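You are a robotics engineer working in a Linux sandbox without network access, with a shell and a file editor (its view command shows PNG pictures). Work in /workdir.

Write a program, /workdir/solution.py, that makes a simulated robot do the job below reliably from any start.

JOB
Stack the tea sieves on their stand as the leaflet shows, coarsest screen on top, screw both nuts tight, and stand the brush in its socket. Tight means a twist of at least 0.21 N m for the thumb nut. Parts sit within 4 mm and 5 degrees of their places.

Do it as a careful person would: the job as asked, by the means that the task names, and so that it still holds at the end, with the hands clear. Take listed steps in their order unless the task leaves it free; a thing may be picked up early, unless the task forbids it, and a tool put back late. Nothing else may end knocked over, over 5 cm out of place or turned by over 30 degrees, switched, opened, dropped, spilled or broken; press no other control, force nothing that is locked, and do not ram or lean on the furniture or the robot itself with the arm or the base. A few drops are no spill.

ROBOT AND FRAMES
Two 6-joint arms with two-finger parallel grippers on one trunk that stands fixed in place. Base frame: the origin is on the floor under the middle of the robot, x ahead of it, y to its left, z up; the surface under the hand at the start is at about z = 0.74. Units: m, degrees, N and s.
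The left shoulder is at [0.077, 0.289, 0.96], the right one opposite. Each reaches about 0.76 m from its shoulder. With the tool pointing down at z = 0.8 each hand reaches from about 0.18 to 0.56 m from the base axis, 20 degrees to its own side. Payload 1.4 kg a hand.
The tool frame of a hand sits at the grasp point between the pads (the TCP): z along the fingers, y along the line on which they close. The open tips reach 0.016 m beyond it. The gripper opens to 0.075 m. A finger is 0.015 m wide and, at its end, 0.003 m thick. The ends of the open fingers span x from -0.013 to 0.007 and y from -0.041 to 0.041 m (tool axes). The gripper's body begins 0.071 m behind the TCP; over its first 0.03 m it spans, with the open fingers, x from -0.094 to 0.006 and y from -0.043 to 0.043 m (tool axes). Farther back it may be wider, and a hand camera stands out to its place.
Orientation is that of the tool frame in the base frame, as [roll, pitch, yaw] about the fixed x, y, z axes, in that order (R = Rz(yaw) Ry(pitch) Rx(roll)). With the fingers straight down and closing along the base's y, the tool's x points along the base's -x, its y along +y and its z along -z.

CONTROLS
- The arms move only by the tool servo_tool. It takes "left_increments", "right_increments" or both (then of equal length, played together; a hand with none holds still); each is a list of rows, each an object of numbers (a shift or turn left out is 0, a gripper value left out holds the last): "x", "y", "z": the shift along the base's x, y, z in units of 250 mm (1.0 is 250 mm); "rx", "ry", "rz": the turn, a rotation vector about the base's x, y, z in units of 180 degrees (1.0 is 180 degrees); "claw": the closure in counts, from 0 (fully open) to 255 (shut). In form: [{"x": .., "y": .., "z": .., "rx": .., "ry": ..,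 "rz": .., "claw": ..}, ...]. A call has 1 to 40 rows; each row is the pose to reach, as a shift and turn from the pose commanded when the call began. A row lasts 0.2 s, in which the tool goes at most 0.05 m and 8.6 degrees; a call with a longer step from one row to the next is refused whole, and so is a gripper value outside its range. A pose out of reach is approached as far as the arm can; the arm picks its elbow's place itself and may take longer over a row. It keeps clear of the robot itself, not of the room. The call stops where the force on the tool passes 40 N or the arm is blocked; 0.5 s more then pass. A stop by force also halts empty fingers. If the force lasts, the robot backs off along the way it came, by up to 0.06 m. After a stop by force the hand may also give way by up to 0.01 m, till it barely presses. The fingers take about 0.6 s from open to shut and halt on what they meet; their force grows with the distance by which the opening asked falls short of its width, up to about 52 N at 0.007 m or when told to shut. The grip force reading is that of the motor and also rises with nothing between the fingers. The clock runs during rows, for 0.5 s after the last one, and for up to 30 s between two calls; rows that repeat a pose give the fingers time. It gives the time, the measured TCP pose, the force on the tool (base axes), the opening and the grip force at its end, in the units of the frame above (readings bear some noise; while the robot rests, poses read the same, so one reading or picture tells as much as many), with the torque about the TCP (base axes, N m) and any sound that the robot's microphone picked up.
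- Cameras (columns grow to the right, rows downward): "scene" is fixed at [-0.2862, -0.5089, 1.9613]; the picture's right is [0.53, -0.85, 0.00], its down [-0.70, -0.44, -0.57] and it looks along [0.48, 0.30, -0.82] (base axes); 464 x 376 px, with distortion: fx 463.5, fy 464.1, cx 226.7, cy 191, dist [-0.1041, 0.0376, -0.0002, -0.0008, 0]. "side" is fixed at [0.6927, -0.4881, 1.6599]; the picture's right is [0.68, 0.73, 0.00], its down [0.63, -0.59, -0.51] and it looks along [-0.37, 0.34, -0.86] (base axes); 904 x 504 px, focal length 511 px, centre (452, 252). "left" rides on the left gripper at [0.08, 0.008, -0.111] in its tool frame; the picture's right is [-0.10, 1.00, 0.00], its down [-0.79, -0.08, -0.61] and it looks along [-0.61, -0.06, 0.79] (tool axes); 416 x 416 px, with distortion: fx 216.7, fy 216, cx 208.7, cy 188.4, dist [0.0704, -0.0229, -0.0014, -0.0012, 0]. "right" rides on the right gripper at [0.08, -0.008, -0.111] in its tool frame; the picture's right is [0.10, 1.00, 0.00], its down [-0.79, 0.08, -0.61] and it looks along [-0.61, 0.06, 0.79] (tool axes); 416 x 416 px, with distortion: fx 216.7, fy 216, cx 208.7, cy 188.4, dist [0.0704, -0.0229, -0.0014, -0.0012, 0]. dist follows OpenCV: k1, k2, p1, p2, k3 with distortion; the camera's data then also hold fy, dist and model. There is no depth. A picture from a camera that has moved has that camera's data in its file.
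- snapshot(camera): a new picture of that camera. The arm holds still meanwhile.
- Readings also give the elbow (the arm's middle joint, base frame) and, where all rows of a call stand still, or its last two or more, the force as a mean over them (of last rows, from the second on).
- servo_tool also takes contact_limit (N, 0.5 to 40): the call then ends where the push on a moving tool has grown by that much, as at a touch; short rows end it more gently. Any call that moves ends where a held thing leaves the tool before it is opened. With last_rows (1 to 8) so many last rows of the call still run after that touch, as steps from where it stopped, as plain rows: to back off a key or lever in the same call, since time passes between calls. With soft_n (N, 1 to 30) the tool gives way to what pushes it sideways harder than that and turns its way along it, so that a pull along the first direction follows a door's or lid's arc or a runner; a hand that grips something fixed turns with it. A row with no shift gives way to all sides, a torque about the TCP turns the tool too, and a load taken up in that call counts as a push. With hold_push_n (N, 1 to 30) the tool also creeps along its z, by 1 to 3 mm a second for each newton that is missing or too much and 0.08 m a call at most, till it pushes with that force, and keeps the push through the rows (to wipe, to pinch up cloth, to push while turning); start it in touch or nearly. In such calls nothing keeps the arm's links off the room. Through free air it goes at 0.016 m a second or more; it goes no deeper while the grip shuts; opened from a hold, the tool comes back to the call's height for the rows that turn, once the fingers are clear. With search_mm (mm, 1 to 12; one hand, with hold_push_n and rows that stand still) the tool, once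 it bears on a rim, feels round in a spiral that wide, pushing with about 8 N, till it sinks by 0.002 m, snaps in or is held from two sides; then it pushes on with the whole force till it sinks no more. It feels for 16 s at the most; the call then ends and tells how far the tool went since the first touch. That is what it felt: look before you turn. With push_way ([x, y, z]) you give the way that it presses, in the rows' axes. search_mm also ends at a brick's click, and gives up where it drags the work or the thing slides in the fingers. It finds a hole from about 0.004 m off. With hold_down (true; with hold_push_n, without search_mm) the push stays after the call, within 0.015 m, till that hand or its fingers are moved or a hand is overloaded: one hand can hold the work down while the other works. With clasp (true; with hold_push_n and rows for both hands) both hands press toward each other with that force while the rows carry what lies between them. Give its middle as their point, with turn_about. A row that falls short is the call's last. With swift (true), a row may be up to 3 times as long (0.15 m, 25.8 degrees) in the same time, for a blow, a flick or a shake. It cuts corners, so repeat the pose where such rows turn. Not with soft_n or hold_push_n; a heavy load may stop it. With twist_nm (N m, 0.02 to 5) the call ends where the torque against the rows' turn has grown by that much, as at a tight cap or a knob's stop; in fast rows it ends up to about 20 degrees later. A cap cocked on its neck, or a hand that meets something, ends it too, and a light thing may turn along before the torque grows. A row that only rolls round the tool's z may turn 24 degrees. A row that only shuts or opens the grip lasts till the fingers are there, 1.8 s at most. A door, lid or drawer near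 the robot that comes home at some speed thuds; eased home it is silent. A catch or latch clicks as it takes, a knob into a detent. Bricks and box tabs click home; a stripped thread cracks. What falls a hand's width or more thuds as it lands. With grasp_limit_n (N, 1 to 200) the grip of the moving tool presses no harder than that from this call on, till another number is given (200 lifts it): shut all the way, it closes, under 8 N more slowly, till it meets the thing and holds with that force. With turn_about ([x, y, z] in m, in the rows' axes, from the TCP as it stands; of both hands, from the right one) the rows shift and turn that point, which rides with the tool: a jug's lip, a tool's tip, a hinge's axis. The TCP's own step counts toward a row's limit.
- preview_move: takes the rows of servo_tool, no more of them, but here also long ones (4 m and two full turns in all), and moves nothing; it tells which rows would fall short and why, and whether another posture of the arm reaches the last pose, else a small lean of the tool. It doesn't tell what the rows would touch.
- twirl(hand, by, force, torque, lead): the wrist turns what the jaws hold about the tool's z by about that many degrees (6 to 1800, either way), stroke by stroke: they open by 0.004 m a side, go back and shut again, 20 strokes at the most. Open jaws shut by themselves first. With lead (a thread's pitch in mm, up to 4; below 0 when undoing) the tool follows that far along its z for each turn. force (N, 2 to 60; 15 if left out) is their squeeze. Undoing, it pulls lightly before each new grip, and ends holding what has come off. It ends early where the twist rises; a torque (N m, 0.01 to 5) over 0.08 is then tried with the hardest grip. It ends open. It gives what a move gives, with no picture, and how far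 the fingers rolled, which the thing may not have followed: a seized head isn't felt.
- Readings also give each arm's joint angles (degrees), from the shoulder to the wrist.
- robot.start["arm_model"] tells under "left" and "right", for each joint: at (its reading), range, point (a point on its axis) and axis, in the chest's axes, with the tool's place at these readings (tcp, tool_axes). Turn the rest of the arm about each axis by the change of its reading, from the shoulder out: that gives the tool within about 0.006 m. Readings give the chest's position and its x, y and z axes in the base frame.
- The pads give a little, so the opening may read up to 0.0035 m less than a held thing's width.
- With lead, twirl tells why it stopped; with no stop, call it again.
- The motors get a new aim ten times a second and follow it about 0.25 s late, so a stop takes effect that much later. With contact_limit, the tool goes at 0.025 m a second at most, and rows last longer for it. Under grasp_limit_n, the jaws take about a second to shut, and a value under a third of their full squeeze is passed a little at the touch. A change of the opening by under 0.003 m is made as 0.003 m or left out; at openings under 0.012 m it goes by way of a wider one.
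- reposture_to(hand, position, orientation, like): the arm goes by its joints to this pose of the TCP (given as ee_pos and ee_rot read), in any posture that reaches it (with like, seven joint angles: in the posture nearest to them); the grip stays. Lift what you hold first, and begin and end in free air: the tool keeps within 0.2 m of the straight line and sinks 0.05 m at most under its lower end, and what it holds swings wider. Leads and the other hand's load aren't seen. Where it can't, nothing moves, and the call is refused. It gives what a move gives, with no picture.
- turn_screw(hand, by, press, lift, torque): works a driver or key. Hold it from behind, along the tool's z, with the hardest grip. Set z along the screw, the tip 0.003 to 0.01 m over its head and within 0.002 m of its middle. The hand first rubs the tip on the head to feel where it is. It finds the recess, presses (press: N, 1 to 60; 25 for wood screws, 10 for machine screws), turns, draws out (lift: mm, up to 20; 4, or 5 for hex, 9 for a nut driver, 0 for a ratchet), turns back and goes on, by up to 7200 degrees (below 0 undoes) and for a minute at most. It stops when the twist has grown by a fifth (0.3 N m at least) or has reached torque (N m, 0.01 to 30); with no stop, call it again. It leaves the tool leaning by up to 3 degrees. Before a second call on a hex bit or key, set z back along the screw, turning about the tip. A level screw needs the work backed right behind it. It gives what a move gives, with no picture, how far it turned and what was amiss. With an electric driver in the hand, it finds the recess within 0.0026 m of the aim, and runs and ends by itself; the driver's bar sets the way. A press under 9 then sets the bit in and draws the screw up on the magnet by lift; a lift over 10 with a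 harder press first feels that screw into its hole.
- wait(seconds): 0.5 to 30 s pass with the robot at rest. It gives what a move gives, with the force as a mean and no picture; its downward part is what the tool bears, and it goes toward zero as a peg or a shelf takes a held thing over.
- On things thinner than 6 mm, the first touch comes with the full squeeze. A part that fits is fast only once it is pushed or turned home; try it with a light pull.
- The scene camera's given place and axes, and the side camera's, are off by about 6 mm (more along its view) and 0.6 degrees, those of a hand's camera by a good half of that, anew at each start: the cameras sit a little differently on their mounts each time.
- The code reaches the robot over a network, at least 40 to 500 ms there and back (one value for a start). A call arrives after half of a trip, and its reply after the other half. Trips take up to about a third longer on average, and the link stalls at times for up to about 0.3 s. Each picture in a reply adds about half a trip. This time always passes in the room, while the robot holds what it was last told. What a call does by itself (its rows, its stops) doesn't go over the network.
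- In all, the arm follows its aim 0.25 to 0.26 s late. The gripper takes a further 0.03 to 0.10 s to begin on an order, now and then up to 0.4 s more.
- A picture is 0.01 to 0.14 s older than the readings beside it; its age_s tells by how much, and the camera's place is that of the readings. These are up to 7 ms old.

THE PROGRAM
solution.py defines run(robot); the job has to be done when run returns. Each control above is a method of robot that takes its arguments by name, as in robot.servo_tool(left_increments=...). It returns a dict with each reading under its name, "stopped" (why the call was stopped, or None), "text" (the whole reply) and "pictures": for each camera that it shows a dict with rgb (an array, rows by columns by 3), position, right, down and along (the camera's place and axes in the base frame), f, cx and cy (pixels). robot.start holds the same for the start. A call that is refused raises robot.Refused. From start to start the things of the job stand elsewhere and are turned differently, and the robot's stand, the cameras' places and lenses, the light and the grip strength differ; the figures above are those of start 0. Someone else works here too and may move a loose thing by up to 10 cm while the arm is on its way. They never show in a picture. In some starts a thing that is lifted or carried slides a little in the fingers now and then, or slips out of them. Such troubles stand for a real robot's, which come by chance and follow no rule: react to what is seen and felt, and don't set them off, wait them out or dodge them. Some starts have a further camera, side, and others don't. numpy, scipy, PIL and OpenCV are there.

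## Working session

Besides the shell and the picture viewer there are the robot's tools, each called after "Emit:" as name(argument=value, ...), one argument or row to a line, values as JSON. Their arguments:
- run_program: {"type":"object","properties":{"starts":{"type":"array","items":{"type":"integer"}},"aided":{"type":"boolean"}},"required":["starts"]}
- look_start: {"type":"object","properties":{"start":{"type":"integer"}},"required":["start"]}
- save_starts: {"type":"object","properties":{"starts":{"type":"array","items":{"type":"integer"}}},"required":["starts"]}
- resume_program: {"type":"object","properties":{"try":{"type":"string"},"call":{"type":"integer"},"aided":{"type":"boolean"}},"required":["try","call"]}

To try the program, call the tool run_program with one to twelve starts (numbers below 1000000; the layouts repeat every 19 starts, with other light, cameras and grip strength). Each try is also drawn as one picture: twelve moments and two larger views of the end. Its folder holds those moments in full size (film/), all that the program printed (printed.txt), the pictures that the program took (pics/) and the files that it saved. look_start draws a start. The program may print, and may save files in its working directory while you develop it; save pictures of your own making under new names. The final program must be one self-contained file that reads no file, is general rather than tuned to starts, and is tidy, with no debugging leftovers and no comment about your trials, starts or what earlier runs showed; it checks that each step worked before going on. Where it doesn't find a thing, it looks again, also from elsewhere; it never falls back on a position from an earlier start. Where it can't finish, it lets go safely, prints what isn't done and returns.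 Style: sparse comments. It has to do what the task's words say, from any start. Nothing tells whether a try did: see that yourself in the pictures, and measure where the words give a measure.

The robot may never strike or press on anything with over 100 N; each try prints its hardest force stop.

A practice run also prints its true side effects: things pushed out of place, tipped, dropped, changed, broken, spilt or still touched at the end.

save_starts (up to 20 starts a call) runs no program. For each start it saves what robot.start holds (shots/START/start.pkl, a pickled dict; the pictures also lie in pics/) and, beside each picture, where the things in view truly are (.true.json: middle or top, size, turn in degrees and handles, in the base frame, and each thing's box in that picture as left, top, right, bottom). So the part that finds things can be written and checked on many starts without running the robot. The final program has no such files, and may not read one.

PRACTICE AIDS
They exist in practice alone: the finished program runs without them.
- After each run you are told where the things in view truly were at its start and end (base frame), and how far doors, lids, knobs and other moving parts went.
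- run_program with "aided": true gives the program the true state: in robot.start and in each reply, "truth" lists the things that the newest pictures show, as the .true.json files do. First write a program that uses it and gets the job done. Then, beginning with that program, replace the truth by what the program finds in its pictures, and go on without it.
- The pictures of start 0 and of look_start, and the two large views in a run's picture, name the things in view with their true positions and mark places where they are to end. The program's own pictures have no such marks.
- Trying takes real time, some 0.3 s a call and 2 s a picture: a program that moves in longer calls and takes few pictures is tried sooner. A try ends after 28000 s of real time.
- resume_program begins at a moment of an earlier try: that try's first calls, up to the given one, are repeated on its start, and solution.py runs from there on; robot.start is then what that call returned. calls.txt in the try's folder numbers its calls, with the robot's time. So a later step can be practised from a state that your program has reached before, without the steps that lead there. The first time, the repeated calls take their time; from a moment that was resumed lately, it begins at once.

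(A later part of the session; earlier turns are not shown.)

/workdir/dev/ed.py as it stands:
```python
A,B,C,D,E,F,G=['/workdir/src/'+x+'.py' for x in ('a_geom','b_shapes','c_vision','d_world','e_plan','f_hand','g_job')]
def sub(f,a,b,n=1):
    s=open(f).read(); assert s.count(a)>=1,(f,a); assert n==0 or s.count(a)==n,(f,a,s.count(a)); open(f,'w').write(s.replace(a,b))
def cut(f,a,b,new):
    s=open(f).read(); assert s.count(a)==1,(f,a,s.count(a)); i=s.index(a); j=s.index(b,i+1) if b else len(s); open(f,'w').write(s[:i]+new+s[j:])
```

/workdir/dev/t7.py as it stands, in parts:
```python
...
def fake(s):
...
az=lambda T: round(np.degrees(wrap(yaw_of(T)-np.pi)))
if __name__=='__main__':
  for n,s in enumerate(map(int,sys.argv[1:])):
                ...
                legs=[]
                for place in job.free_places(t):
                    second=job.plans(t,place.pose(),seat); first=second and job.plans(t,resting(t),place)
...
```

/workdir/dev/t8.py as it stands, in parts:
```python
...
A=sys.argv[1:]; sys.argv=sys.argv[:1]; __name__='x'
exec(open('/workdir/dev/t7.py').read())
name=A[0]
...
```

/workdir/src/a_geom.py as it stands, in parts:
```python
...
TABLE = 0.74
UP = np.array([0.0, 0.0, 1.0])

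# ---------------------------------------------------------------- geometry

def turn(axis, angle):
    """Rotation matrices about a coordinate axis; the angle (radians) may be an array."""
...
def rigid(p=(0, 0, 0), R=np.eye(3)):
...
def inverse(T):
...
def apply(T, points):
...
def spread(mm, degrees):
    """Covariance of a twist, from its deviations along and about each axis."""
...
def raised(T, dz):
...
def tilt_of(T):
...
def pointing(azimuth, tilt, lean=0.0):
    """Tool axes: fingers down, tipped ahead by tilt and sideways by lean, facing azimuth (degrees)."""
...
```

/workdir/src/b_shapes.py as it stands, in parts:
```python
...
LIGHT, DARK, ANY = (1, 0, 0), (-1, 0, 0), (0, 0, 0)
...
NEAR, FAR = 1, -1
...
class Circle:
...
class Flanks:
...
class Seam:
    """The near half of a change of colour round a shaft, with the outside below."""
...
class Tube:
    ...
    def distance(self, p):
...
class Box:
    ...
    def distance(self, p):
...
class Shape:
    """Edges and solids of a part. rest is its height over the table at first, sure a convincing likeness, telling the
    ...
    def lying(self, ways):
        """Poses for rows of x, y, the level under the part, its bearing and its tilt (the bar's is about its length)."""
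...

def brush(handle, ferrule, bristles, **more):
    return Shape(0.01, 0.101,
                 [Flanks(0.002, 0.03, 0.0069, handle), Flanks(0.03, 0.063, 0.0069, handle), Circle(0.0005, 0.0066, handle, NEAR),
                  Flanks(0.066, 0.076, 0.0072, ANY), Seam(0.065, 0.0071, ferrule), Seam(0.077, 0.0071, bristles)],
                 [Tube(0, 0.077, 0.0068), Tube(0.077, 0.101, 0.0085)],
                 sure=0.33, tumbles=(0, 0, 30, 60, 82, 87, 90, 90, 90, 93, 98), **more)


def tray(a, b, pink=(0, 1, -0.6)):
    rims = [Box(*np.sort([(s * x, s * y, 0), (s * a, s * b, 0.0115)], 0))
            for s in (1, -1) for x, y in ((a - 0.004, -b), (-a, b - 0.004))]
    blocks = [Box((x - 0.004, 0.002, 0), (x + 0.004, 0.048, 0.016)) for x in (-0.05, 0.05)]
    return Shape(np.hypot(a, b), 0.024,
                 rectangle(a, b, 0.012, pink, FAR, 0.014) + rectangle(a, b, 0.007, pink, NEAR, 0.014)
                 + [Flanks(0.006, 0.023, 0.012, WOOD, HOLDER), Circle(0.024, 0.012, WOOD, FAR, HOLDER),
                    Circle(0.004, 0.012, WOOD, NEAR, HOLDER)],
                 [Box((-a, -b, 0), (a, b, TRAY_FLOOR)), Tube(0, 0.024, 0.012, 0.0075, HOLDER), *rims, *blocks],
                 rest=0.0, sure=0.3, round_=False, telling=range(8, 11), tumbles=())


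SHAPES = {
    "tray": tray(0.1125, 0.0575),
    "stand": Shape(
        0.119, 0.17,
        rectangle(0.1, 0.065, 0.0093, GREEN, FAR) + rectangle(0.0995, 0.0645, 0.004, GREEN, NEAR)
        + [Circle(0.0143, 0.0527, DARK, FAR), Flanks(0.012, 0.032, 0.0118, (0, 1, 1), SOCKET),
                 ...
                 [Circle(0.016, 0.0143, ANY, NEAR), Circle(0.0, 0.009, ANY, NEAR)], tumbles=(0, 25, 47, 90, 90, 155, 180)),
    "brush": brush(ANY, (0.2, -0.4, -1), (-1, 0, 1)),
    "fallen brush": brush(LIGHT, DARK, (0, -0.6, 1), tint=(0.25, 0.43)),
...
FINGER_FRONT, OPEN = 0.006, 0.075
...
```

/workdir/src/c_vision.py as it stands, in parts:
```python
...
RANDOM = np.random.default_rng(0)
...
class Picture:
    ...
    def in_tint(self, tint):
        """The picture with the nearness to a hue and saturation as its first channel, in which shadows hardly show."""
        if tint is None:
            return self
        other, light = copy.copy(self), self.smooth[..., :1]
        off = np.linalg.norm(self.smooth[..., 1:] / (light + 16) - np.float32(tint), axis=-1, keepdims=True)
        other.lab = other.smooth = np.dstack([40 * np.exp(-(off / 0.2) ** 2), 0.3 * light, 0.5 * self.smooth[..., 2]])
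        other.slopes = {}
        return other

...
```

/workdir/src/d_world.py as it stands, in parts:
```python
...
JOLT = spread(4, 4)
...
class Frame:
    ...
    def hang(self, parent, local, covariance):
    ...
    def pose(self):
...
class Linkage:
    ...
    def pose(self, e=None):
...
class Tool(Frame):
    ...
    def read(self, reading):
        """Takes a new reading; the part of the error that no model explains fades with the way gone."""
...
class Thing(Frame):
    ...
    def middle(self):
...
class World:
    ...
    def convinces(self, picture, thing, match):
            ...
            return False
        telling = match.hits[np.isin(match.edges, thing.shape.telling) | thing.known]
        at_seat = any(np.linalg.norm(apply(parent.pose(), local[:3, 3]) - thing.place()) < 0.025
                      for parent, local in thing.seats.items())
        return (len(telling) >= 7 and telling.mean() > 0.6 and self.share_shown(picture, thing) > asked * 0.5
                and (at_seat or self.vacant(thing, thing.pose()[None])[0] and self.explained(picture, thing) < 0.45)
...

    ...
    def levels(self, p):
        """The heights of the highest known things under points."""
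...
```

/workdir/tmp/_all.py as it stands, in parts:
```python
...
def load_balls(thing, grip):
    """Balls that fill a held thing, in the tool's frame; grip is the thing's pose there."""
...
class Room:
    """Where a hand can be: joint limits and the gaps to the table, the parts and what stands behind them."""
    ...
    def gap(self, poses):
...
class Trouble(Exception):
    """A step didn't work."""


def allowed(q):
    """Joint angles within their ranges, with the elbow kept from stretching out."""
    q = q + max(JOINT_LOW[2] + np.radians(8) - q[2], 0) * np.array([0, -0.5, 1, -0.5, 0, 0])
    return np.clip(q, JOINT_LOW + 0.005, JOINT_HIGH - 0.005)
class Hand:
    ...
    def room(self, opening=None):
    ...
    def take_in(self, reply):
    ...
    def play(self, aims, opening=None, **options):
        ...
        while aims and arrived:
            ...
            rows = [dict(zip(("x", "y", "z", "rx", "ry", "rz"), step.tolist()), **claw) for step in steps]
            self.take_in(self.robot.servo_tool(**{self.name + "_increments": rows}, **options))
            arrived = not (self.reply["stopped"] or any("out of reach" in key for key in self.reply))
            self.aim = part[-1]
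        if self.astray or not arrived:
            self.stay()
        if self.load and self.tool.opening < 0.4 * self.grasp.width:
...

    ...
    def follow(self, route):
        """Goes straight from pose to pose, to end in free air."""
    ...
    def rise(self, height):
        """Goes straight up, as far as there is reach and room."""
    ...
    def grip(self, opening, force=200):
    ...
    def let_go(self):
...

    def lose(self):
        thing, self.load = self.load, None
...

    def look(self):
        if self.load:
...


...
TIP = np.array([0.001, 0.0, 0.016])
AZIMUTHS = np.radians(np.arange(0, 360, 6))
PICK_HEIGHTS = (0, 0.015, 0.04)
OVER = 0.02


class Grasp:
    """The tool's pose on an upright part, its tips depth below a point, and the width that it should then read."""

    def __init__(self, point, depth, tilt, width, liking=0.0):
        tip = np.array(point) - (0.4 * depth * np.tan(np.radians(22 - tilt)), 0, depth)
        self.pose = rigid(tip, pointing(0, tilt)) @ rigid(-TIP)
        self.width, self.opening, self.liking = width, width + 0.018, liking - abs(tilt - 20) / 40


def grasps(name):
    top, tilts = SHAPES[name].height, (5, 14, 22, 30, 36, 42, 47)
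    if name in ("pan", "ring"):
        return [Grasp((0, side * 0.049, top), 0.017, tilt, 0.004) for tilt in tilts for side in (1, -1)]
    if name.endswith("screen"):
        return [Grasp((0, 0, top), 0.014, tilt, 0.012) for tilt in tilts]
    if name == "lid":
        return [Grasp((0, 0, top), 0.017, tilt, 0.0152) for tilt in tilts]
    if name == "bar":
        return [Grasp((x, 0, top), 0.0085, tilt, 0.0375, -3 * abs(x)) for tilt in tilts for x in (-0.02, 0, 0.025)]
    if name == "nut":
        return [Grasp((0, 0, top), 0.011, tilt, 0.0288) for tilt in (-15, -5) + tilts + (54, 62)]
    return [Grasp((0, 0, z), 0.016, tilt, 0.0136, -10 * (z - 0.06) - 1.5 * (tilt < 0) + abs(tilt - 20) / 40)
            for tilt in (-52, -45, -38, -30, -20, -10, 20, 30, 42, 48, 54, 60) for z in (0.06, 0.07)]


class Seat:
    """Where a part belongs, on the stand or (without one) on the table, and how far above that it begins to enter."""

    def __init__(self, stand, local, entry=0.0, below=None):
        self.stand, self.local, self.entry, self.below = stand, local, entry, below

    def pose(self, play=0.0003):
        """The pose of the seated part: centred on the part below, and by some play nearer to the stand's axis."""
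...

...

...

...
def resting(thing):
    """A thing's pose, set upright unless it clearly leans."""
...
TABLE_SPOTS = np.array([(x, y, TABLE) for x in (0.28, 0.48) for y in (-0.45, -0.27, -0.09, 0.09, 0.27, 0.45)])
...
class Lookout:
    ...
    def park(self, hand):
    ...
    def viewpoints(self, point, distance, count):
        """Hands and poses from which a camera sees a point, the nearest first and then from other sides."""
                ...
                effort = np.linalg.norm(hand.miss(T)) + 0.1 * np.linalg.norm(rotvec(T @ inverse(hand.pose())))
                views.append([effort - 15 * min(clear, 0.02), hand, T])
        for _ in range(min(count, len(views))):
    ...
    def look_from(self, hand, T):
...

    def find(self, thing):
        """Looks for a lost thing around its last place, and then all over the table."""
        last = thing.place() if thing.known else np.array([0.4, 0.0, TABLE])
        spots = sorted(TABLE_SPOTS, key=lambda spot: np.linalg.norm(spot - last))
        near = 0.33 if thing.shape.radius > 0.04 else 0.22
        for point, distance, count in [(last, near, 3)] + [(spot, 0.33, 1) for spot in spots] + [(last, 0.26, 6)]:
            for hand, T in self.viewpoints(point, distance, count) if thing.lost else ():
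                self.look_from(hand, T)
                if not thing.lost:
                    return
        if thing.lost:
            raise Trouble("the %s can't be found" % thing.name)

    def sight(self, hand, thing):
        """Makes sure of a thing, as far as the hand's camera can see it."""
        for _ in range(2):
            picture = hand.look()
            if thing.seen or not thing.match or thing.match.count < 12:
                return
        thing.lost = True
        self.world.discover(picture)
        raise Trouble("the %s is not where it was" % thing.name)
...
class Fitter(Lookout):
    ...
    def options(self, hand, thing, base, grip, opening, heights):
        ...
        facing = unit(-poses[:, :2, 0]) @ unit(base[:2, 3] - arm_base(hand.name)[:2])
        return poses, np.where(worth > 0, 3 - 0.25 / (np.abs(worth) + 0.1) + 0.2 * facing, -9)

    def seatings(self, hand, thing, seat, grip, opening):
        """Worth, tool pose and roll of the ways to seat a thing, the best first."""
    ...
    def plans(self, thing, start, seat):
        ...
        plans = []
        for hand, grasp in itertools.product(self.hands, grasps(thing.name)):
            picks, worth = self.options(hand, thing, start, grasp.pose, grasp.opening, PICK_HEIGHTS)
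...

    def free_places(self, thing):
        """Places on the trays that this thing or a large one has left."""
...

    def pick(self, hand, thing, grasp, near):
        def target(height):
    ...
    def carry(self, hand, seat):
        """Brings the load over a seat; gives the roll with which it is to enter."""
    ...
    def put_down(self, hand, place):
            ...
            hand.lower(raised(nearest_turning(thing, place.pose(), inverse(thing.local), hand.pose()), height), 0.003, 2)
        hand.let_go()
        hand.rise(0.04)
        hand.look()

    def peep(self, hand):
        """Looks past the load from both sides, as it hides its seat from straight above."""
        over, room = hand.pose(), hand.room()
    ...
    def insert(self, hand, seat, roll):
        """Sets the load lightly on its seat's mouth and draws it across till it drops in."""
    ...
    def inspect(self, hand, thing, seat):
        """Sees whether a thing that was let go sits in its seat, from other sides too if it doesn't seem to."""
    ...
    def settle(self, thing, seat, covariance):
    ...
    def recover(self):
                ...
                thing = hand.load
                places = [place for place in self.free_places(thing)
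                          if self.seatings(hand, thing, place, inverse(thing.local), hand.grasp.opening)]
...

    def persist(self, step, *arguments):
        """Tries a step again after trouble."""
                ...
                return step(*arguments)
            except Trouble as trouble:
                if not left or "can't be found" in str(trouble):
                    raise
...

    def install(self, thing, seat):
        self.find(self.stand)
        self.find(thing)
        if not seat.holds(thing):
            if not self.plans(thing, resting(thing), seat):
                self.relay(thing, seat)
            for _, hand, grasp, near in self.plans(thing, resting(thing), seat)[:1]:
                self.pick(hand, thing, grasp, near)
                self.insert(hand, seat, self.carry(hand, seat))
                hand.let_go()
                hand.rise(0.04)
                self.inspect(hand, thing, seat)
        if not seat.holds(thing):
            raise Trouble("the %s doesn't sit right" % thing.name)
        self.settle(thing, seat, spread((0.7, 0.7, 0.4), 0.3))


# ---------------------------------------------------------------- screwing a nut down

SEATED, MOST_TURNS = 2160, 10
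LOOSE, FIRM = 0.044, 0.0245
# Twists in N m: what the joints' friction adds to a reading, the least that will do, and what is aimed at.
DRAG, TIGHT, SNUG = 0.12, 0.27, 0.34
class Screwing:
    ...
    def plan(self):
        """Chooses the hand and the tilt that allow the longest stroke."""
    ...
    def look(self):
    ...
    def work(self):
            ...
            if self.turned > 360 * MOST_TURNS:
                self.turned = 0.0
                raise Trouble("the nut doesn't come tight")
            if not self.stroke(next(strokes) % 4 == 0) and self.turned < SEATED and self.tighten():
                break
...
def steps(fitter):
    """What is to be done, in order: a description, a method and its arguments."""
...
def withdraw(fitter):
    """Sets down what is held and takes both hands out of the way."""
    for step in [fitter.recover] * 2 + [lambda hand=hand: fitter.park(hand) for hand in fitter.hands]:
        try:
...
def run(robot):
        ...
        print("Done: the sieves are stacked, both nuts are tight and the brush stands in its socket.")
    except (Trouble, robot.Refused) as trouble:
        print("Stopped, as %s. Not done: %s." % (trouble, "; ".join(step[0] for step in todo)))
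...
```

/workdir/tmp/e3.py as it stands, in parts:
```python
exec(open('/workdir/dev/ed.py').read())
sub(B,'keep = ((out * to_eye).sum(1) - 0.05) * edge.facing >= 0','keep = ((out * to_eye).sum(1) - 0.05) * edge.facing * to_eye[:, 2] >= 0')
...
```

View /workdir/tmp/a.png

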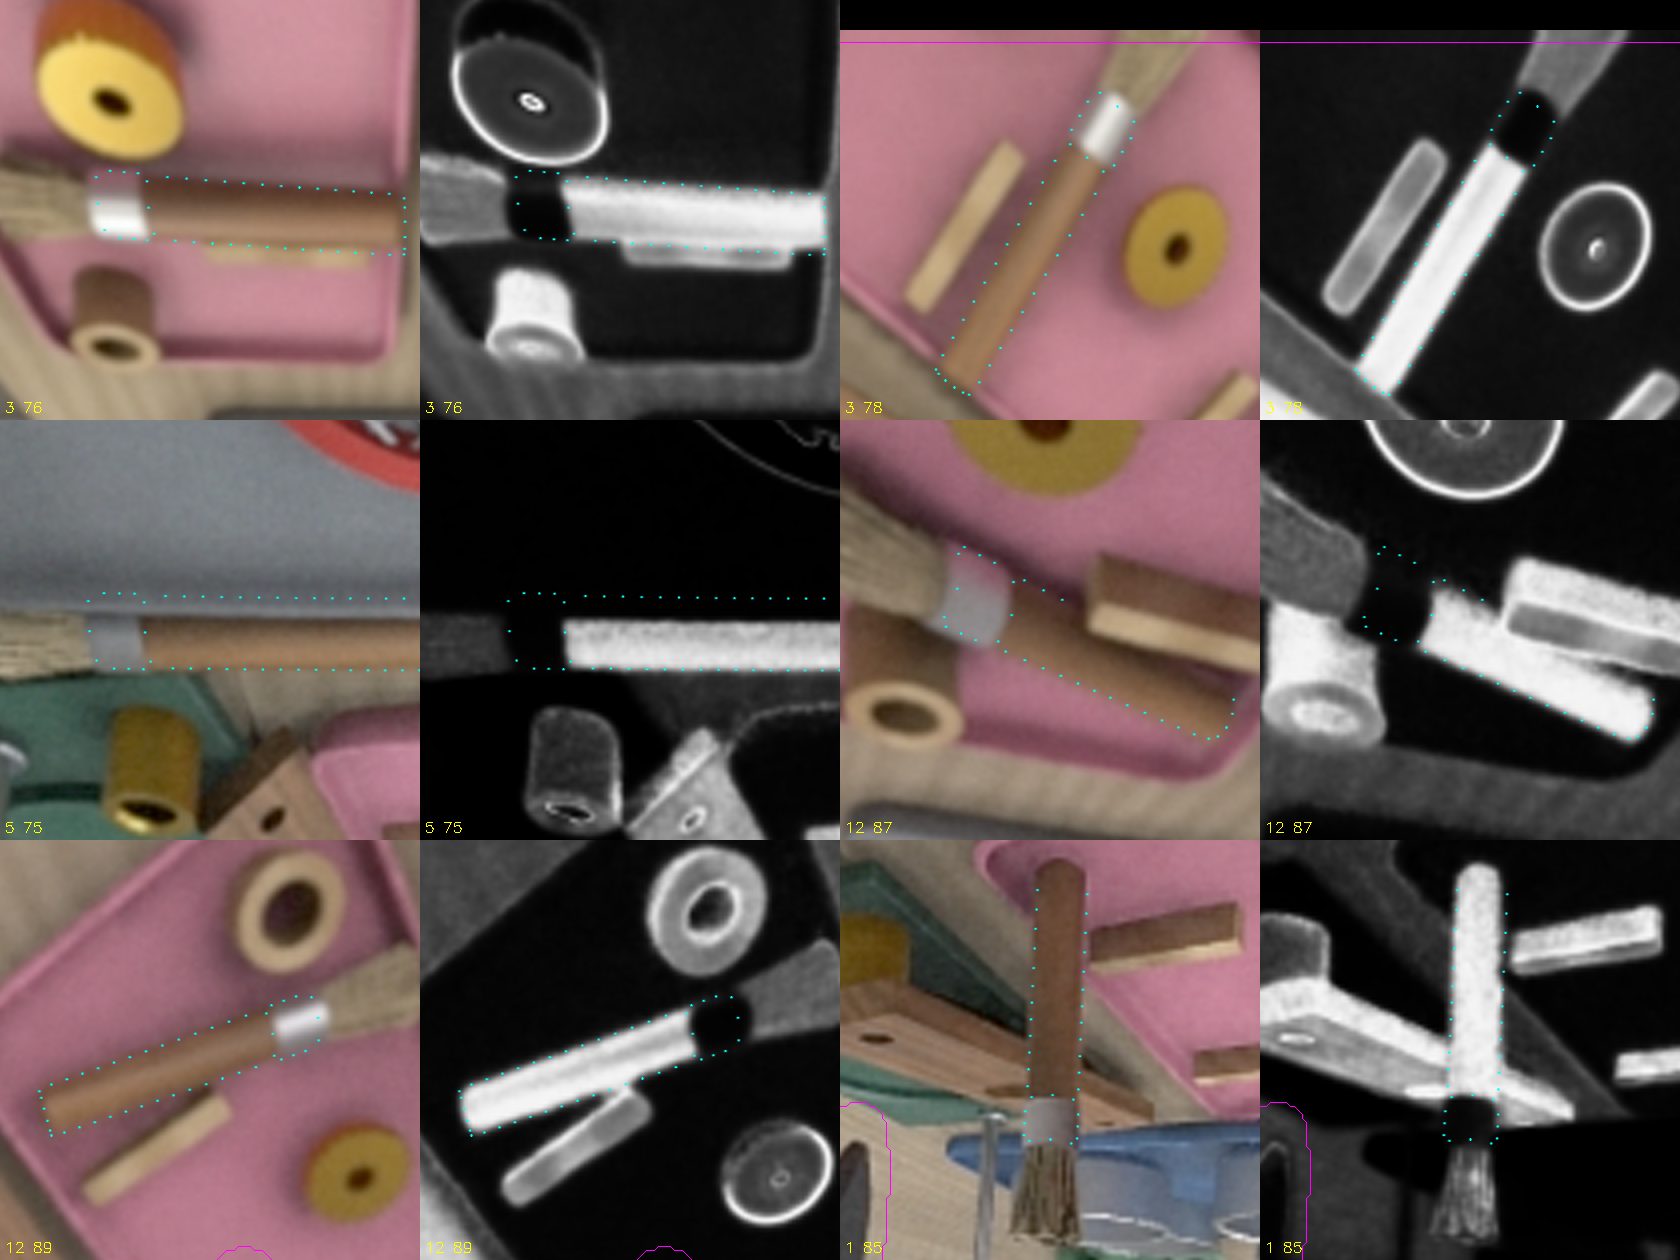

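```bash
cd /workdir && export OMP_NUM_THREADS=1 && python - <<'EOF'
exec(open('dev/ed.py').read())
cut(B,'def brush(handle','def tray(a, b','''def brush(r, colour, head, tint=None):
    return Shape(0.01, 0.101,
                 [Flanks(0.002, 0.03, r, colour), Flanks(0.03, 0.063, r, colour), Circle(0.0005, r - 0.0003, colour, NEAR), *head],
                 [Tube(0, 0.077, 0.0068), Tube(0.077, 0.101, 0.0085)],
                 sure=0.33, tumbles=(0, 0, 30, 60, 82, 87, 90, 90, 90, 93, 98), tint=tint)


''')
cut(B,'    "brush": brush(ANY','}\n\nPLINTH','''    "brush": brush(0.0069, ANY, [Flanks(0.066, 0.076, 0.0072, ANY), Seam(0.065, 0.0071, (0.2, -0.4, -1)),
                                 Seam(0.077, 0.0071, (-1, 0, 1))]),
    "fallen brush": brush(0.0065, LIGHT, [Seam(0.0645, 0.0069, DARK), Seam(0.0785, 0.0072, (1, 0, 0.6))], (0.25, 0.43)),
''')
EOF
python dev/b4.py;  W=4 T='brush' V=1 python dev/k1.py 1 3 5 12
```

```text
3 | 76 | q 0.92 l 0.55 n 38 tilt 90 0.9 1.0 0.7 1.0 1.0 | q 0.84 l 0.50 n 38 tilt 90 1.0 0.9 0.8 0.7 0.0
3 | 78 | q 0.97 l 0.65 n 34 tilt 88 1.0 1.0 1.0 1.0 0.7 | q 0.91 l 0.65 n 34 tilt 89 1.0 1.0 1.0 1.0 0.0
5 | 75 | q 0.52 l 0.33 n 43 tilt 89 0.5 0.5 0.6 0.7 0.3 | q 0.51 l 0.34 n 42 tilt 90 0.5 0.5 0.7 0.7 0.0
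12 | 87 | q 0.82 l 0.58 n 31 tilt 88 0.6 0.9 0.8 0.8 1.0 | q 0.78 l 0.50 n 18 tilt 90 1.0 1.0 0.0 1.0 0.5
12 | 89 | q 0.92 l 0.62 n 38 tilt 90 1.0 1.0 0.8 0.7 0.7 | q 0.92 l 0.60 n 38 tilt 92 1.0 1.0 1.0 0.7 0.3
1 | 85 | q 0.85 l 0.57 n 29 tilt 2 0.9 0.9 1.0 0.3 | q 0.89 l 0.63 n 30 tilt 176 0.8 0.9 1.0
1 85 brush none ('T', 795, 2) 2.8s
      truth [341.   4. 795.]
      [271.   3. 795.] tilt 0 q 0.18 l 0.11 n 24 shown 0.63 vac True False
      [344.   7. 795.] tilt 0 q 0.74 l 0.53 n 30 shown 1.00 vac True False
      [360.  33. 760.] tilt 90 q 0.52 l 0.47 n 25 shown 1.00 vac True False
      [398. 112. 758.] tilt 88 q 0.52 l 0.40 n 25 shown 1.00 vac True False
1 87 brush none ('T', 795, 1) 3.1s
      truth [343.   3. 795.]
      [271.   6. 795.] tilt 2 q 0.46 l 0.09 n 13 shown 0.57 vac True False
      [345.   2. 794.] tilt 0 q 0.49 l 0.36 n 21 shown 1.00 vac True False
      [426. -10. 758.] tilt 89 q 0.52 l 0.36 n 29 shown 0.82 vac True False
      [425.  24. 757.] tilt 89 q 0.64 l 0.38 n 28 shown 0.82 vac True False
3 76 brush OK  [0. 1. 1.] tilt 89 q 0.92 l 0.55 n 38 ('T', 757, 93) 2.8s
3 78 brush WRONG [36. -0. 16.] tilt 81 q 0.97 l 0.69 n 34 ('T', 757, 93) 3.2s
      truth [361.  45. 757.]
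      [323.  -7. 795.] tilt 0 q 0.00 l 0.00 n 0 shown 0.00 vac True False
      [397.  46. 764.] tilt 89 q 0.91 l 0.65 n 34 shown 1.00 vac True True
      [397.  45. 772.] tilt 82 q 0.97 l 0.69 n 34 shown 1.00 vac True True
      [361.  46. 758.] tilt 89 q 0.85 l 0.63 n 34 shown 1.00 vac True True
5 71 brush OK  [ 6. -7. -5.] tilt 88 q 0.90 l 0.62 n 31 ('T', 749, 88) 3.2s
5 75 brush none ('T', 749, 88) 3.0s
      truth [532. -99. 749.]
      [426. -45. 796.] tilt 2 q 0.13 l 0.05 n 21 shown 0.66 vac True False
      [445. -82. 774.] tilt 59 q 0.65 l 0.40 n 20 shown 0.62 vac True False
      [493. -40. 772.] tilt 66 q 0.55 l 0.37 n 20 shown 0.88 vac True False
      [464. -27. 763.] tilt 74 q 0.62 l 0.36 n 18 shown 0.69 vac True False
12 87 brush OK  [ 0. -5. -3.] tilt 88 q 0.89 l 0.61 n 28 ('T', 753, 88) 3.0s
12 89 brush WRONG [ 34. -11.  -3.] tilt 91 q 0.97 l 0.63 n 37 ('T', 753, 88) 3.1s
      truth [291. -20. 753.]
      [262. -43. 796.] tilt 1 q 0.39 l 0.13 n 13 shown 0.62 vac True False
      [290. -21. 753.] tilt 89 q 0.89 l 0.64 n 38 shown 1.00 vac True True
      [325. -31. 750.] tilt 91 q 0.97 l 0.63 n 37 shown 1.00 vac True True
      [290. -21. 751.] tilt 85 q 0.94 l 0.64 n 38 shown 1.00 vac True True
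3 of 8
```

```bash
cd /workdir && export OMP_NUM_THREADS=1 && python - <<'EOF'
exec(open('dev/ed.py').read())
cut(C,'        other, light = copy.copy(self)','        other.slopes = {}','''        other, light, colour = copy.copy(self), self.smooth[..., :1], self.smooth[..., 1:]
        off = np.linalg.norm(colour / (light + 16) - np.float32(tint), axis=-1, keepdims=True)
        other.lab = other.smooth = np.dstack([40 * np.exp(-(off / 0.2) ** 2), 0.7 * colour])
''')
sub(B,'[Seam(0.0645, 0.0069, DARK), Seam(0.0785, 0.0072, (1, 0, 0.6))], (0.25, 0.43))','''[Seam(0.0645, 0.0069, (-0.4, -1, -0.4)), Seam(0.0785, 0.0072, (0.6, 1, 0.6))],
                          tint=(0.25, 0.43))''')
EOF
python dev/b4.py;  W=4 T='brush' V=1 python dev/k1.py 1 3 5 12
```

```text
3 | 76 | q 0.92 l 0.48 n 38 tilt 89 0.9 1.0 0.7 1.0 1.0 | q 0.87 l 0.46 n 38 tilt 90 1.0 0.9 0.8 1.0 0.0
3 | 78 | q 0.97 l 0.54 n 34 tilt 88 1.0 1.0 1.0 1.0 0.7 | q 0.91 l 0.56 n 34 tilt 88 1.0 1.0 1.0 1.0 0.0
5 | 75 | q 0.45 l 0.26 n 37 tilt 90 0.5 0.5 0.1 0.7 0.4 | q 0.46 l 0.27 n 40 tilt 90 0.5 0.5 0.7 0.2 0.0
12 | 87 | q 0.88 l 0.50 n 26 tilt 88 1.0 1.0 0.8 0.7 0.6 | q 0.83 l 0.50 n 24 tilt 95 1.0 1.0 0.8 0.0 0.5
12 | 89 | q 0.96 l 0.54 n 38 tilt 90 1.0 1.0 0.8 1.0 0.8 | q 0.89 l 0.49 n 38 tilt 92 1.0 1.0 1.0 0.7 0.0
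1 | 85 | q 0.86 l 0.44 n 30 tilt 3 1.0 0.8 1.0 0.4 | q 0.89 l 0.62 n 30 tilt 176 0.8 0.9 1.0
1 85 brush none ('T', 795, 2) 2.8s
      truth [341.   4. 795.]
      [271.   3. 795.] tilt 0 q 0.19 l -0.01 n 27 shown 0.63 vac True False
      [366.  44. 753.] tilt 89 q 0.64 l 0.45 n 25 shown 1.00 vac True False
      [345.   9. 794.] tilt 0 q 0.69 l 0.43 n 36 shown 0.83 vac True False
      [469.  45. 752.] tilt 90 q 0.00 l 0.00 n 0 shown 0.40 vac True False
1 87 brush none ('T', 795, 1) 2.9s
      truth [343.   3. 795.]
      [270.   3. 795.] tilt 1 q 0.24 l 0.14 n 12 shown 0.62 vac True False
      [404.  95. 788.] tilt 31 q 0.73 l 0.46 n 11 shown 0.94 vac True False
      [386.  -4. 790.] tilt 30 q 0.00 l 0.00 n 0 shown 1.00 vac True False
      [425.  24. 756.] tilt 90 q 0.62 l 0.35 n 29 shown 0.85 vac True False
3 76 brush OK  [1. 3. 3.] tilt 88 q 0.97 l 0.48 n 37 ('T', 757, 93) 2.7s
3 78 brush OK  [-0. -0.  7.] tilt 92 q 1.00 l 0.55 n 34 ('T', 757, 93) 2.9s
5 71 brush OK  [ 4. -5. -4.] tilt 89 q 0.91 l 0.54 n 32 ('T', 749, 88) 3.1s
5 75 brush none ('T', 749, 88) 2.8s
      truth [532. -99. 749.]
      [426. -45. 796.] tilt 2 q 0.16 l 0.07 n 23 shown 0.66 vac True False
      [432. -86. 774.] tilt 59 q 0.67 l 0.44 n 17 shown 0.62 vac True False
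      [481. -37. 764.] tilt 66 q 0.36 l 0.24 n 11 shown 0.63 vac True False
      [531. -98. 754.] tilt 88 q 0.50 l 0.27 n 37 shown 1.00 vac True False
12 87 brush OK  [ 1. -5. -3.] tilt 88 q 0.85 l 0.51 n 24 ('T', 753, 88) 2.7s
12 89 brush OK  [-0. -1. -2.] tilt 87 q 0.96 l 0.54 n 38 ('T', 753, 88) 3.2s
5 of 8
```

```bash
cd /workdir && export OMP_NUM_THREADS=1 && python - <<'EOF'
exec(open('dev/ed.py').read())
sub(B,'''def brush(r, colour, head, tint=None):''','''def brush(r, colour, head, **more):''')
sub(B,'93, 98), tint=tint)','93, 98), **more)')
sub(B,'''                          tint=(0.25, 0.43))''','''                          telling=(3, 4), tint=(0.25, 0.43))''')
sub(D,'''match.hits[np.isin(match.edges, thing.shape.telling) | thing.known]''','''match.hits[np.isin(match.edges, thing.shape.telling) | (thing.known and not thing.shape.tumbles)]''')
sub(D,'len(telling) >= 7','len(telling) >= 6')

# hand
sub(F,'''            self.take_in(self.robot.servo_tool(**{self.name + "_increments": rows}, **options))
''','''            try:
                self.take_in(self.robot.servo_tool(**{self.name + "_increments": rows}, **options))
            except self.robot.Refused as refusal:
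                raise Trouble("a move was refused (%s)" % refusal)
''')
cut(F,'    def lose(self):','    def look(self):','''    def unload(self):
        """Lowers the load onto whatever is below it and lets go."""
        if self.load:
            way = np.array([raised(self.pose(), -dz) for dz in np.arange(0, 0.4, 0.003)])
            self.follow([way[np.argmax(self.room().gap(way) < self.world.slack)]])
            self.let_go()
            self.rise(0.04)

    def lose(self):
        thing, self.load = self.load, None
        thing.lost, middle = True, thing.middle()
        thing.hang(None, rigid((*middle[:2], max(self.world.levels(middle[None])[0], TABLE + thing.shape.rest))), JOLT)
        raise Trouble("the %s slipped out of the fingers" % thing.name)

''')

# grasps
cut(G,'class Grasp:','class Seat:','''class Grasp:
    """The tool's pose on a part that leans by some degrees, its tips depth below a point, and the width that it should read."""

    def __init__(self, point, depth, tilt, width, liking=0.0, lean=0.0):
        tip = (-0.4 * depth * np.tan(np.radians(22 - tilt)), 0, -depth)
        self.pose = rigid(point, turn(1, np.radians(lean))) @ rigid(tip, pointing(0, tilt)) @ rigid(-TIP)
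        self.width, self.opening, self.liking = width, width + 0.018, liking - abs(tilt - 20) / 40


def grasps(name, lean=0.0):
    top, tilts = SHAPES[name].height, (5, 14, 22, 30, 36, 42, 47)
    if name in ("pan", "ring"):
        return [Grasp((0, side * 0.049, top), 0.017, tilt, 0.004) for tilt in tilts for side in (1, -1)]
    if name.endswith("screen"):
        return [Grasp((0, 0, top), 0.014, tilt, 0.012) for tilt in tilts]
    if name == "lid":
        return [Grasp((0, 0, top), 0.017, tilt, 0.0152) for tilt in tilts]
    if name == "bar":
        return [Grasp((x, 0, top), depth, tilt, 0.0375, -3 * abs(x) - (depth < 0.008))
                for tilt in tilts for x, depth in ((-0.02, 0.0085), (0, 0.0085), (0.025, 0.0085), (0, 0.006))]
    if lean > OVERTURNED:
        holds = ([(0.011, 0.0015 + 0.0055 * np.sin(np.radians(lean)), 0.0288)] if name == "nut" else
                 [(z, 0.0035, 0.0136) for z in (0.042, 0.056)])
        return [Grasp((0, 0, z), depth, tilt, width, 0, way * lean)
                for z, depth, width in holds for tilt in (-29, -25, -15, 5, 22, 36, 42, 46, 49) for way in (1, -1)]
    if name == "nut":
        return [Grasp((0, 0, top), 0.011, tilt, 0.0288) for tilt in (-15, -5) + tilts + (54, 62)]
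    return [Grasp((0, 0, z), 0.016, tilt, 0.0136, -10 * (z - 0.06) - 1.5 * (tilt < 0) + abs(tilt - 20) / 40)
            for tilt in (-52, -45, -38, -30, -20, -10, 20, 30, 42, 48, 54, 60) for z in (0.06, 0.07)]


''')
sub(G,'OVER = 0.02\n','''OVER, OVERTURNED = 0.02, 35
# Tilts at which an overturned part may be set down: from 20 degrees a nut drops onto its foot, from 104 onto its edge.
SETTINGS = {"nut": (0, 20, 104), "brush": (0, 90)}
''')
sub(G,'''                views.append([effort - 15 * min(clear, 0.02), hand, T])''','''                grazing = max(165 - tilt_of(T), 0) / 45
                views.append([effort + grazing - 15 * min(clear, 0.02), hand, T])''')
cut(G,'    def find(self, thing):','    def sight(self','''    def find(self, thing):
        """Looks for a lost thing around its last place, and then all over the table, till two views agree on it."""
        last, size = thing.place() if thing.known else np.array([0.4, 0.0, TABLE]), min(thing.shape.radius, 0.055)
        spots = sorted(TABLE_SPOTS, key=lambda spot: np.linalg.norm(spot - last))
        views, sightings = [(last, 0.21 + 2.2 * size, 3)] + [(spot, 0.33, 1) for spot in spots] + [(last, 0.26, 6)], []
        if thing.lost:
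            thing.shape = SHAPES.get("fallen " + thing.name, thing.shape)
        while thing.lost:
            if not views:
                raise Missing("the %s can't be found" % thing.name)
            for hand, T in self.viewpoints(*views.pop(0)):
                self.look_from(hand, T)
                if not thing.lost:
                    agreed = any(np.linalg.norm(thing.middle() - middle) < 0.015 for middle in sightings)
                    if thing.shape.tumbles and not agreed and len(sightings) < 6:
                        thing.lost = True
                        sightings.append(thing.middle())
                        views.insert(0, (thing.middle(), 0.17 + 1.8 * size, 3))
                    break

''')
sub(F,'''    """A step didn't work."""
''','''    """A step didn't work."""


class Missing(Trouble):
    """A part is nowhere to be seen."""
''')
sub(G,'''"can't be found" in str(trouble)''','isinstance(trouble, Missing)')
sub(G,'''        return poses, np.where(worth > 0, 3 - 0.25 / (np.abs(worth) + 0.1) + 0.2 * facing, -9)''',
'''        variety = RANDOM.normal(0, 100 * self.world.slack, len(poses))
        return poses, np.where(worth > 0, 3 - 0.25 / (np.abs(worth) + 0.1) + 0.2 * facing + variety, -9)''')
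sub(G,'itertools.product(self.hands, grasps(thing.name)):','itertools.product(self.hands, grasps(thing.name, tilt_of(start))):')
cut(G,'    def free_places(self','    def pick(self','''    def free_places(self, thing, tilt):
        """Places on the trays that this thing or a large one has left, the latest first."""
        others = [other for other in self.world.parts if other is not thing and other.parent is None and other.shape.round]
        homes = [home for owner, home in reversed(self.homes.items())
                 if (owner is thing and thing.name != "brush" or thing.shape.round and owner.shape.round and owner.shape.radius > 0.04)
                 and all(np.linalg.norm((other.place() - home[:3, 3])[:2]) > other.shape.radius + thing.shape.radius + 0.01
                         for other in others)]
        if tilt:
            nearest = sorted(homes, key=lambda home: np.linalg.norm(home[:3, 3] - thing.place()))[:3]
            homes = [thing.shape.lying(np.array([[*home[:3, 3], bearing, np.radians(tilt)]]))[0]
                     for home in nearest for bearing in AZIMUTHS[::6]]
        return [Seat(None, home) for home in homes]

    def relay(self, thing, seat):
        """Sets a thing down where it can be taken on to its seat; an overturned one, as upright as a hand can."""
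        start = resting(thing)
        overturned = tilt_of(start) > OVERTURNED
        for tilt in SETTINGS.get(thing.name, (0,)) if overturned else (0,):
            legs = []
            for place in self.free_places(thing, tilt):
                second = [] if tilt else self.plans(thing, place.pose(), seat)
                for first in self.plans(thing, start, place)[:1] if second or overturned else ():
                    legs.append((min(first[0], second[0][0]) if second else first[0] - 9, first, place))
            if legs:
                _, (_, hand, grasp, near), place = max(legs, key=lambda leg: leg[0])
                self.pick(hand, thing, grasp, near)
                self.put_down(hand, place)
                return self.find(thing)
        raise Trouble("the %s is out of reach" % thing.name)

''')
sub(G,'''        hand.let_go()
        hand.rise(0.04)
        hand.look()

    def peep''','''        hand.let_go()
        hand.rise(0.04)
        thing.lost = tilt_of(place.pose()) > 6
        hand.look()

    def peep''')
cut(G,'                places = [place for place in self.free_places(thing)','    def persist','''                places = (place for tilt in SETTINGS.get(thing.name, (0,)) for place in self.free_places(thing, tilt)
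                          if self.seatings(hand, thing, place, inverse(thing.local), hand.grasp.opening))
                self.put_down(hand, next(places, Seat(None, self.homes[thing])))

''')
cut(G,'    def install(self','# ------','''    def install(self, thing, seat):
        thing.seats[self.stand] = seat.local
        self.find(self.stand)
        self.find(thing)
        for _ in range(0 if seat.holds(thing) else 4):
            for _, hand, grasp, near in self.plans(thing, resting(thing), seat)[:1]:
                self.pick(hand, thing, grasp, near)
                self.insert(hand, seat, self.carry(hand, seat))
                hand.let_go()
                hand.rise(0.04)
                self.inspect(hand, thing, seat)
                break
            else:
                self.relay(thing, seat)
                continue
            break
        if not seat.holds(thing):
            raise Trouble("the %s doesn't sit right" % thing.name)
        self.settle(thing, seat, spread((0.7, 0.7, 0.4), 0.3))


''')
cut(G,'    def install(self','# ------','''    def plan(self, thing, seat):
        """The hand, grasp and picking pose that take a thing to its seat, if need be after setting it down elsewhere."""
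        for relays in itertools.count():
            plans = self.plans(thing, resting(thing), seat)
            if plans:
                return plans[0][1:]
            if relays == 3:
                raise Trouble("the %s is out of reach" % thing.name)
            self.relay(thing, seat)

    def install(self, thing, seat):
        thing.seats[self.stand] = seat.local
        self.find(self.stand)
        self.find(thing)
        if not seat.holds(thing):
            hand, grasp, near = self.plan(thing, seat)
            self.pick(hand, thing, grasp, near)
            self.insert(hand, seat, self.carry(hand, seat))
            hand.let_go()
            hand.rise(0.04)
            self.inspect(hand, thing, seat)
        if not seat.holds(thing):
            raise Trouble("the %s doesn't sit right" % thing.name)
        self.settle(thing, seat, spread((0.7, 0.7, 0.4), 0.3))


''')
sub(G,'''                self.turned = 0.0
                raise''','''                self.turned = 0.0
                hand.grip(LOOSE)
                raise''')
sub(G,'''[fitter.recover] * 2 + [lambda hand=hand: fitter.park(hand) for hand in fitter.hands]:''','''([fitter.recover] * 2 + [hand.unload for hand in fitter.hands]
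                 + [lambda hand=hand: fitter.park(hand) for hand in fitter.hands]):''')
sub(G,'except (Trouble, robot.Refused) as trouble:','except Trouble as trouble:')
sub('dev/t7.py','job.free_places(t)','job.free_places(t,0)')
EOF
cat > dev/t12.py <<'EOF'
"""Offline: can overturned nuts / lying brushes be brought to their seats?  t12.py what layouts"""
exec(open('/workdir/dev/t7.py').read().split("if __name__")[0])
what=sys.argv[1]
for s in map(int,sys.argv[2:]):
    rng=np.random.default_rng(s)
    job,w=fake(s); todo=steps(job); seats={}
    for st in todo:
        if len(st)>2: seats[st[2]]=st[3]
        else: seats[st[1].__self__.nut]=st[1].__self__.seat
    if not all(t.known for t in w.things): print(s,'unknown',[t.name for t in w.things if not t.known]); continue
    thing=w.parts[-1] if what=='brush' else w.parts[-3]
    for t in w.parts[1:]:
        job.homes[t]=resting(t)
        if t is thing: break
        t.shape=SHAPES[t.name]; t.hang(w.stand,seats[t].local,spread(1,1))
    home=thing.place(); out=[]; t0=time.time()
    for trial in range(4):
        tilt=90 if what=='brush' else (47,90,90,180)[trial]
        for _ in range(200):
            p=home+rng.uniform(0,.7)*(w.stand.place()-home)+rng.normal(0,.03,3); p[2]=TABLE
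            loc=apply(inverse(w.tray.pose()),p); p[2]+=.004*(abs(loc[0])<.11 and abs(loc[1])<.055)
            T=thing.shape.lying(np.array([[*p,rng.uniform(0,6.3),np.radians(tilt)]]))[0]
            r=Room(w,'left',OPEN,without=(thing,)); b=load_balls(thing,np.eye(4)); P=apply(T,b[:,:3])
            g=min(min(sol.distance(apply(to,P))[k]-b[k,3] for sol in sh.solids for k in range(0,len(b),2)) for to,sh in r.things)
            if g>-.0006: break
        thing.hang(None,T,JOLT); log=[]
        def pick(hand,t,g,near): log.append('%s%d'%(hand.name[0],np.degrees(np.arcsin(-near[2,0]))))
        def put(hand,place):
            a=tilt_of(place.pose()); log.append('>%d'%round(a)); T=place.pose()
            if a>5:
                m=apply(T,UP*thing.shape.height/2); T=thing.shape.lying(np.array([[m[0],m[1],TABLE+.004,np.arctan2(T[1,2],T[0,2]),0 if a<30 else np.pi/2]]))[0]
            thing.hang(None,T,JOLT)
        job.pick,job.put_down=pick,put
        for w.slack in (0,.0024):
            try:
                hand,g,near=job.plan(thing,seats[thing]); pick(hand,thing,g,near); log.append('SEAT'); break
            except Trouble as e: log.append('FAIL')
        out.append('%d@%s: '%(tilt,np.round(p[:2]*1e3))+' '.join(log))
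    print(s,round(time.time()-t0),'s',' | '.join(out),flush=True)
EOF
(python dev/t12.py brush 0 1 2 3 5 8 9 12 16 17 > tmp/k1a.txt 2>&1 &); timeout 550 python dev/t12.py nut 0 1 2 3 5 8 9 12 16 17 > tmp/k1b.txt 2>&1; cat tmp/k1a.txt tmp/k1b.txt
```

```text
0 65 s 90@[ 371. -118.]: r-24 SEAT | 90@[ 273. -100.]: FAIL r21 >90 r21 >90 r-23 SEAT | 90@[272. -35.]: l42 SEAT | 90@[ 354. -113.]: l22 >90 r35 SEAT
1 49 s 90@[282.  54.]: FAIL l35 SEAT | 90@[354.  33.]: FAIL l-24 SEAT | 90@[328. -53.]: l22 >90 l35 SEAT | 90@[286.  20.]: r36 SEAT
2 33 s 90@[322. -11.]: r22 >90 l35 SEAT | 90@[375. 103.]: l36 SEAT | 90@[473. 121.]: l-24 SEAT | 90@[470. 164.]: FAIL l-24 SEAT
3 62 s 90@[411. -42.]: r22 >90 r-24 >0 l-45 SEAT | 90@[316.  33.]: r46 >0 l-37 SEAT | 90@[304. -49.]: FAIL r-14 >90 r-24 >0 l-45 SEAT | 90@[331.  69.]: l42 SEAT
5 156 s 90@[401. -91.]: r22 >90 r21 >90 r22 >90 FAIL r22 >90 r22 >90 r22 >90 FAIL | 90@[369. -53.]: r4 >90 r21 >90 r22 >90 FAIL r21 >90 r20 >90 r21 >90 FAIL | 90@[435.  31.]: r36 SEAT | 90@[356.   7.]: l36 >0 l59 SEAT
8 68 s 90@[453. 127.]: FAIL FAIL | 90@[448. 142.]: l4 >90 l35 SEAT | 90@[470.  97.]: r36 SEAT | 90@[382. 132.]: r22 >90 l35 SEAT
0 30 s 47@[343.  43.]: l22 SEAT | 90@[374. -49.]: l4 SEAT | 90@[262.  22.]: r4 SEAT | 180@[287.   0.]: l42 >104 l21 SEAT
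1 109 s 47@[294. 158.]: l6 SEAT | 90@[370. 100.]: FAIL FAIL | 90@[386. 102.]: FAIL FAIL | 180@[395.  97.]: FAIL FAIL
2 43 s 47@[376. 192.]: l6 SEAT | 90@[448. 209.]: l22 SEAT | 90@[425. 182.]: l21 SEAT | 180@[460. 171.]: FAIL l42 >104 l21 SEAT
3 55 s 47@[236. 163.]: l21 SEAT | 90@[304. 131.]: l21 SEAT | 90@[347. 131.]: FAIL l-14 SEAT | 180@[456. 114.]: FAIL FAIL
5 48 s 47@[471.  62.]: l22 SEAT | 90@[438.  77.]: FAIL r4 SEAT | 90@[453.  52.]: l21 SEAT | 180@[513.  32.]: FAIL r46 >104 r4 SEAT
8 36 s 47@[374. 233.]: l21 SEAT | 90@[378. 239.]: l4 SEAT | 90@[407. 247.]: l22 SEAT | 180@[490. 131.]: FAIL l46 >104 l4 SEAT
9 unknown ['tray']
12 52 s 47@[322. 125.]: r22 SEAT | 90@[270.  58.]: FAIL l4 SEAT | 90@[346. 121.]: l22 SEAT | 180@[340.  67.]: l42 >104 l21 SEAT
16 57 s 47@[316. 136.]: l22 SEAT | 90@[215.  96.]: FAIL l-24 >104 l21 SEAT | 90@[196. 101.]: l-14 >104 l21 SEAT | 180@[235. 101.]: l-24 >104 l-14 SEAT
17 41 s 47@[347. -25.]: r22 SEAT | 90@[272.  32.]: r22 SEAT | 90@[296.  54.]: FAIL l-14 SEAT | 180@[361.  40.]: r-24 >104 l4 SEAT
```

```bash
cd /workdir && export OMP_NUM_THREADS=1 && python - <<'EOF'
exec(open('dev/ed.py').read())
sub(G,'width, width + 0.018, liking - abs(tilt - 20) / 40','width, width + 0.018, liking - (abs(tilt - 20) + abs(tilt - lean - 20)) / 80')
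cut(G,'    def relay(self','    def pick(self','''    def relays(self, thing, start, seat, tilts):
        """Worth, plan and place of the ways to set a thing down from which it can go on, as upright as may be."""
        for k, tilt in enumerate(tilts):
            relays = []
            for place in self.free_places(thing, tilt):
                for plan in self.plans(thing, start, place)[:1]:
                    onward = self.plans(thing, place.pose(), seat)
                    further = onward or self.relays(thing, place.pose(), seat, tilts[:k])
                    relays += [(min(plan[0], way[0]) - (not onward), plan, place) for way in further[:1]]
            if relays:
                return sorted(relays, key=lambda relay: -relay[0])
        return []

''')
cut(G,'    def plan(self, thing, seat):','    def install(self','''    def plan(self, thing, seat):
        """The hand, grasp and picking pose that take a thing to its seat, if need be after setting it down elsewhere."""
        for _ in range(4):
            start = resting(thing)
            for plan in self.plans(thing, start, seat):
                return plan[1:]
            relays = self.relays(thing, start, seat, SETTINGS.get(thing.name, (0,)) if tilt_of(start) > OVERTURNED else (0,))
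            if not relays:
                break
            _, (_, hand, grasp, near), place = relays[0]
            self.pick(hand, thing, grasp, near)
            self.put_down(hand, place)
            self.find(thing)
        raise Trouble("the %s is out of reach" % thing.name)

''')
sub('dev/t12.py',"log.append('%s%d'%(hand.name[0],np.degrees(np.arcsin(-near[2,0]))))","log.append('%s%d/%d'%(hand.name[0],np.degrees(np.arcsin(-near[2,0])),np.degrees(np.arctan2(g.pose[0,2],-g.pose[2,2]))))")
EOF
(timeout 550 python dev/t12.py brush 0 3 5 8 11 15 > tmp/k1a.txt 2>&1 &); timeout 550 python dev/t12.py nut 0 1 3 5 16 > tmp/k1b.txt 2>&1; sleep 100; cat tmp/k1a.txt tmp/k1b.txt
```

```text
Still running in the background as job /tmp/bash_jobs.1000/12d63c3d1295 (pid 9822).
```

```bash
cd /workdir && cat tmp/k1a.txt tmp/k1b.txt
```

```text
0 91 s 90@[ 371. -118.]: r-24/65 SEAT | 90@[ 273. -100.]: FAIL r4/-85 >90 r33/-53 SEAT | 90@[272. -35.]: l42/-47 SEAT | 90@[ 354. -113.]: l22/112 >90 l-24/65 SEAT
3 238 s 90@[411. -42.]: r5/95 >90 l42/-47 SEAT | 90@[316.  33.]: r46/-44 >0 l-37/-37 SEAT | 90@[304. -49.]: FAIL r-14/74 >90 l40/-47 SEAT | 90@[331.  69.]: l42/-47 SEAT
5 62 s 90@[401. -91.]: r5/95 >90 r-24/65 SEAT | 90@[369. -53.]: r4/95 >90 r-24/65 SEAT | 90@[435.  31.]: r42/-47 SEAT | 90@[356.   7.]: l36/-53 >0 l59/59 SEAT
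8 84 s 90@[453. 127.]: FAIL FAIL | 90@[448. 142.]: l4/95 >90 l-24/65 SEAT | 90@[470.  97.]: r36/-53 SEAT | 90@[382. 132.]: l5/95 >90 l-24/65 SEAT
9 unknown ['tray']
12 176 s 90@[ 269. -102.]: r22 >90 r21 >90 r21 >90 FAIL r22 >90 r-24 SEAT | 90@[282. -21.]: FAIL r21 >90 r4 >90 l35 SEAT | 90@[ 251. -108.]: l22 >90 r35 SEAT | 90@[290. -30.]: FAIL r-24 SEAT
16 118 s 90@[305.   4.]: FAIL r42 >0 r59 SEAT | 90@[299. -47.]: r4 >90 l21 >90 r-24 SEAT | 90@[357.  10.]: l5 >90 r-24 SEAT | 90@[313. -22.]: r36 >0 r59 SEAT
17 102 s 90@[333. -76.]: r36 SEAT | 90@[ 379. -197.]: r22 >90 r-24 SEAT | 90@[ 421. -133.]: l22 >90 r35 SEAT | 90@[407. -80.]: FAIL l22 >90 r36 SEAT
0 75 s 47@[343.  43.]: l22/69 SEAT | 90@[374. -49.]: l4/95 SEAT | 90@[262.  22.]: r4/-85 SEAT | 180@[287.   0.]: l-25/155 >104 r-14/74 SEAT
1 144 s 47@[294. 158.]: l6/52 SEAT | 90@[370. 100.]: FAIL FAIL | 90@[386. 102.]: FAIL FAIL | 180@[395.  97.]: FAIL FAIL
3 76 s 47@[236. 163.]: l-14/32 SEAT | 90@[304. 131.]: l-14/74 SEAT | 90@[347. 131.]: FAIL l-14/74 SEAT | 180@[456. 114.]: FAIL FAIL
5 62 s 47@[471.  62.]: l22/69 SEAT | 90@[438.  77.]: FAIL r4/95 SEAT | 90@[453.  52.]: l21/112 SEAT | 180@[513.  32.]: FAIL l46/-134 >104 l-24/65 SEAT
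16 163 s 47@[316. 136.]: l-14/32 SEAT | 90@[215.  96.]: FAIL l-24/-115 >104 l21/-68 SEAT | 90@[196. 101.]: l-14/-105 >104 l21/-68 SEAT | 180@[235. 101.]: l-25/155 >104 l-14/74 SEAT
```

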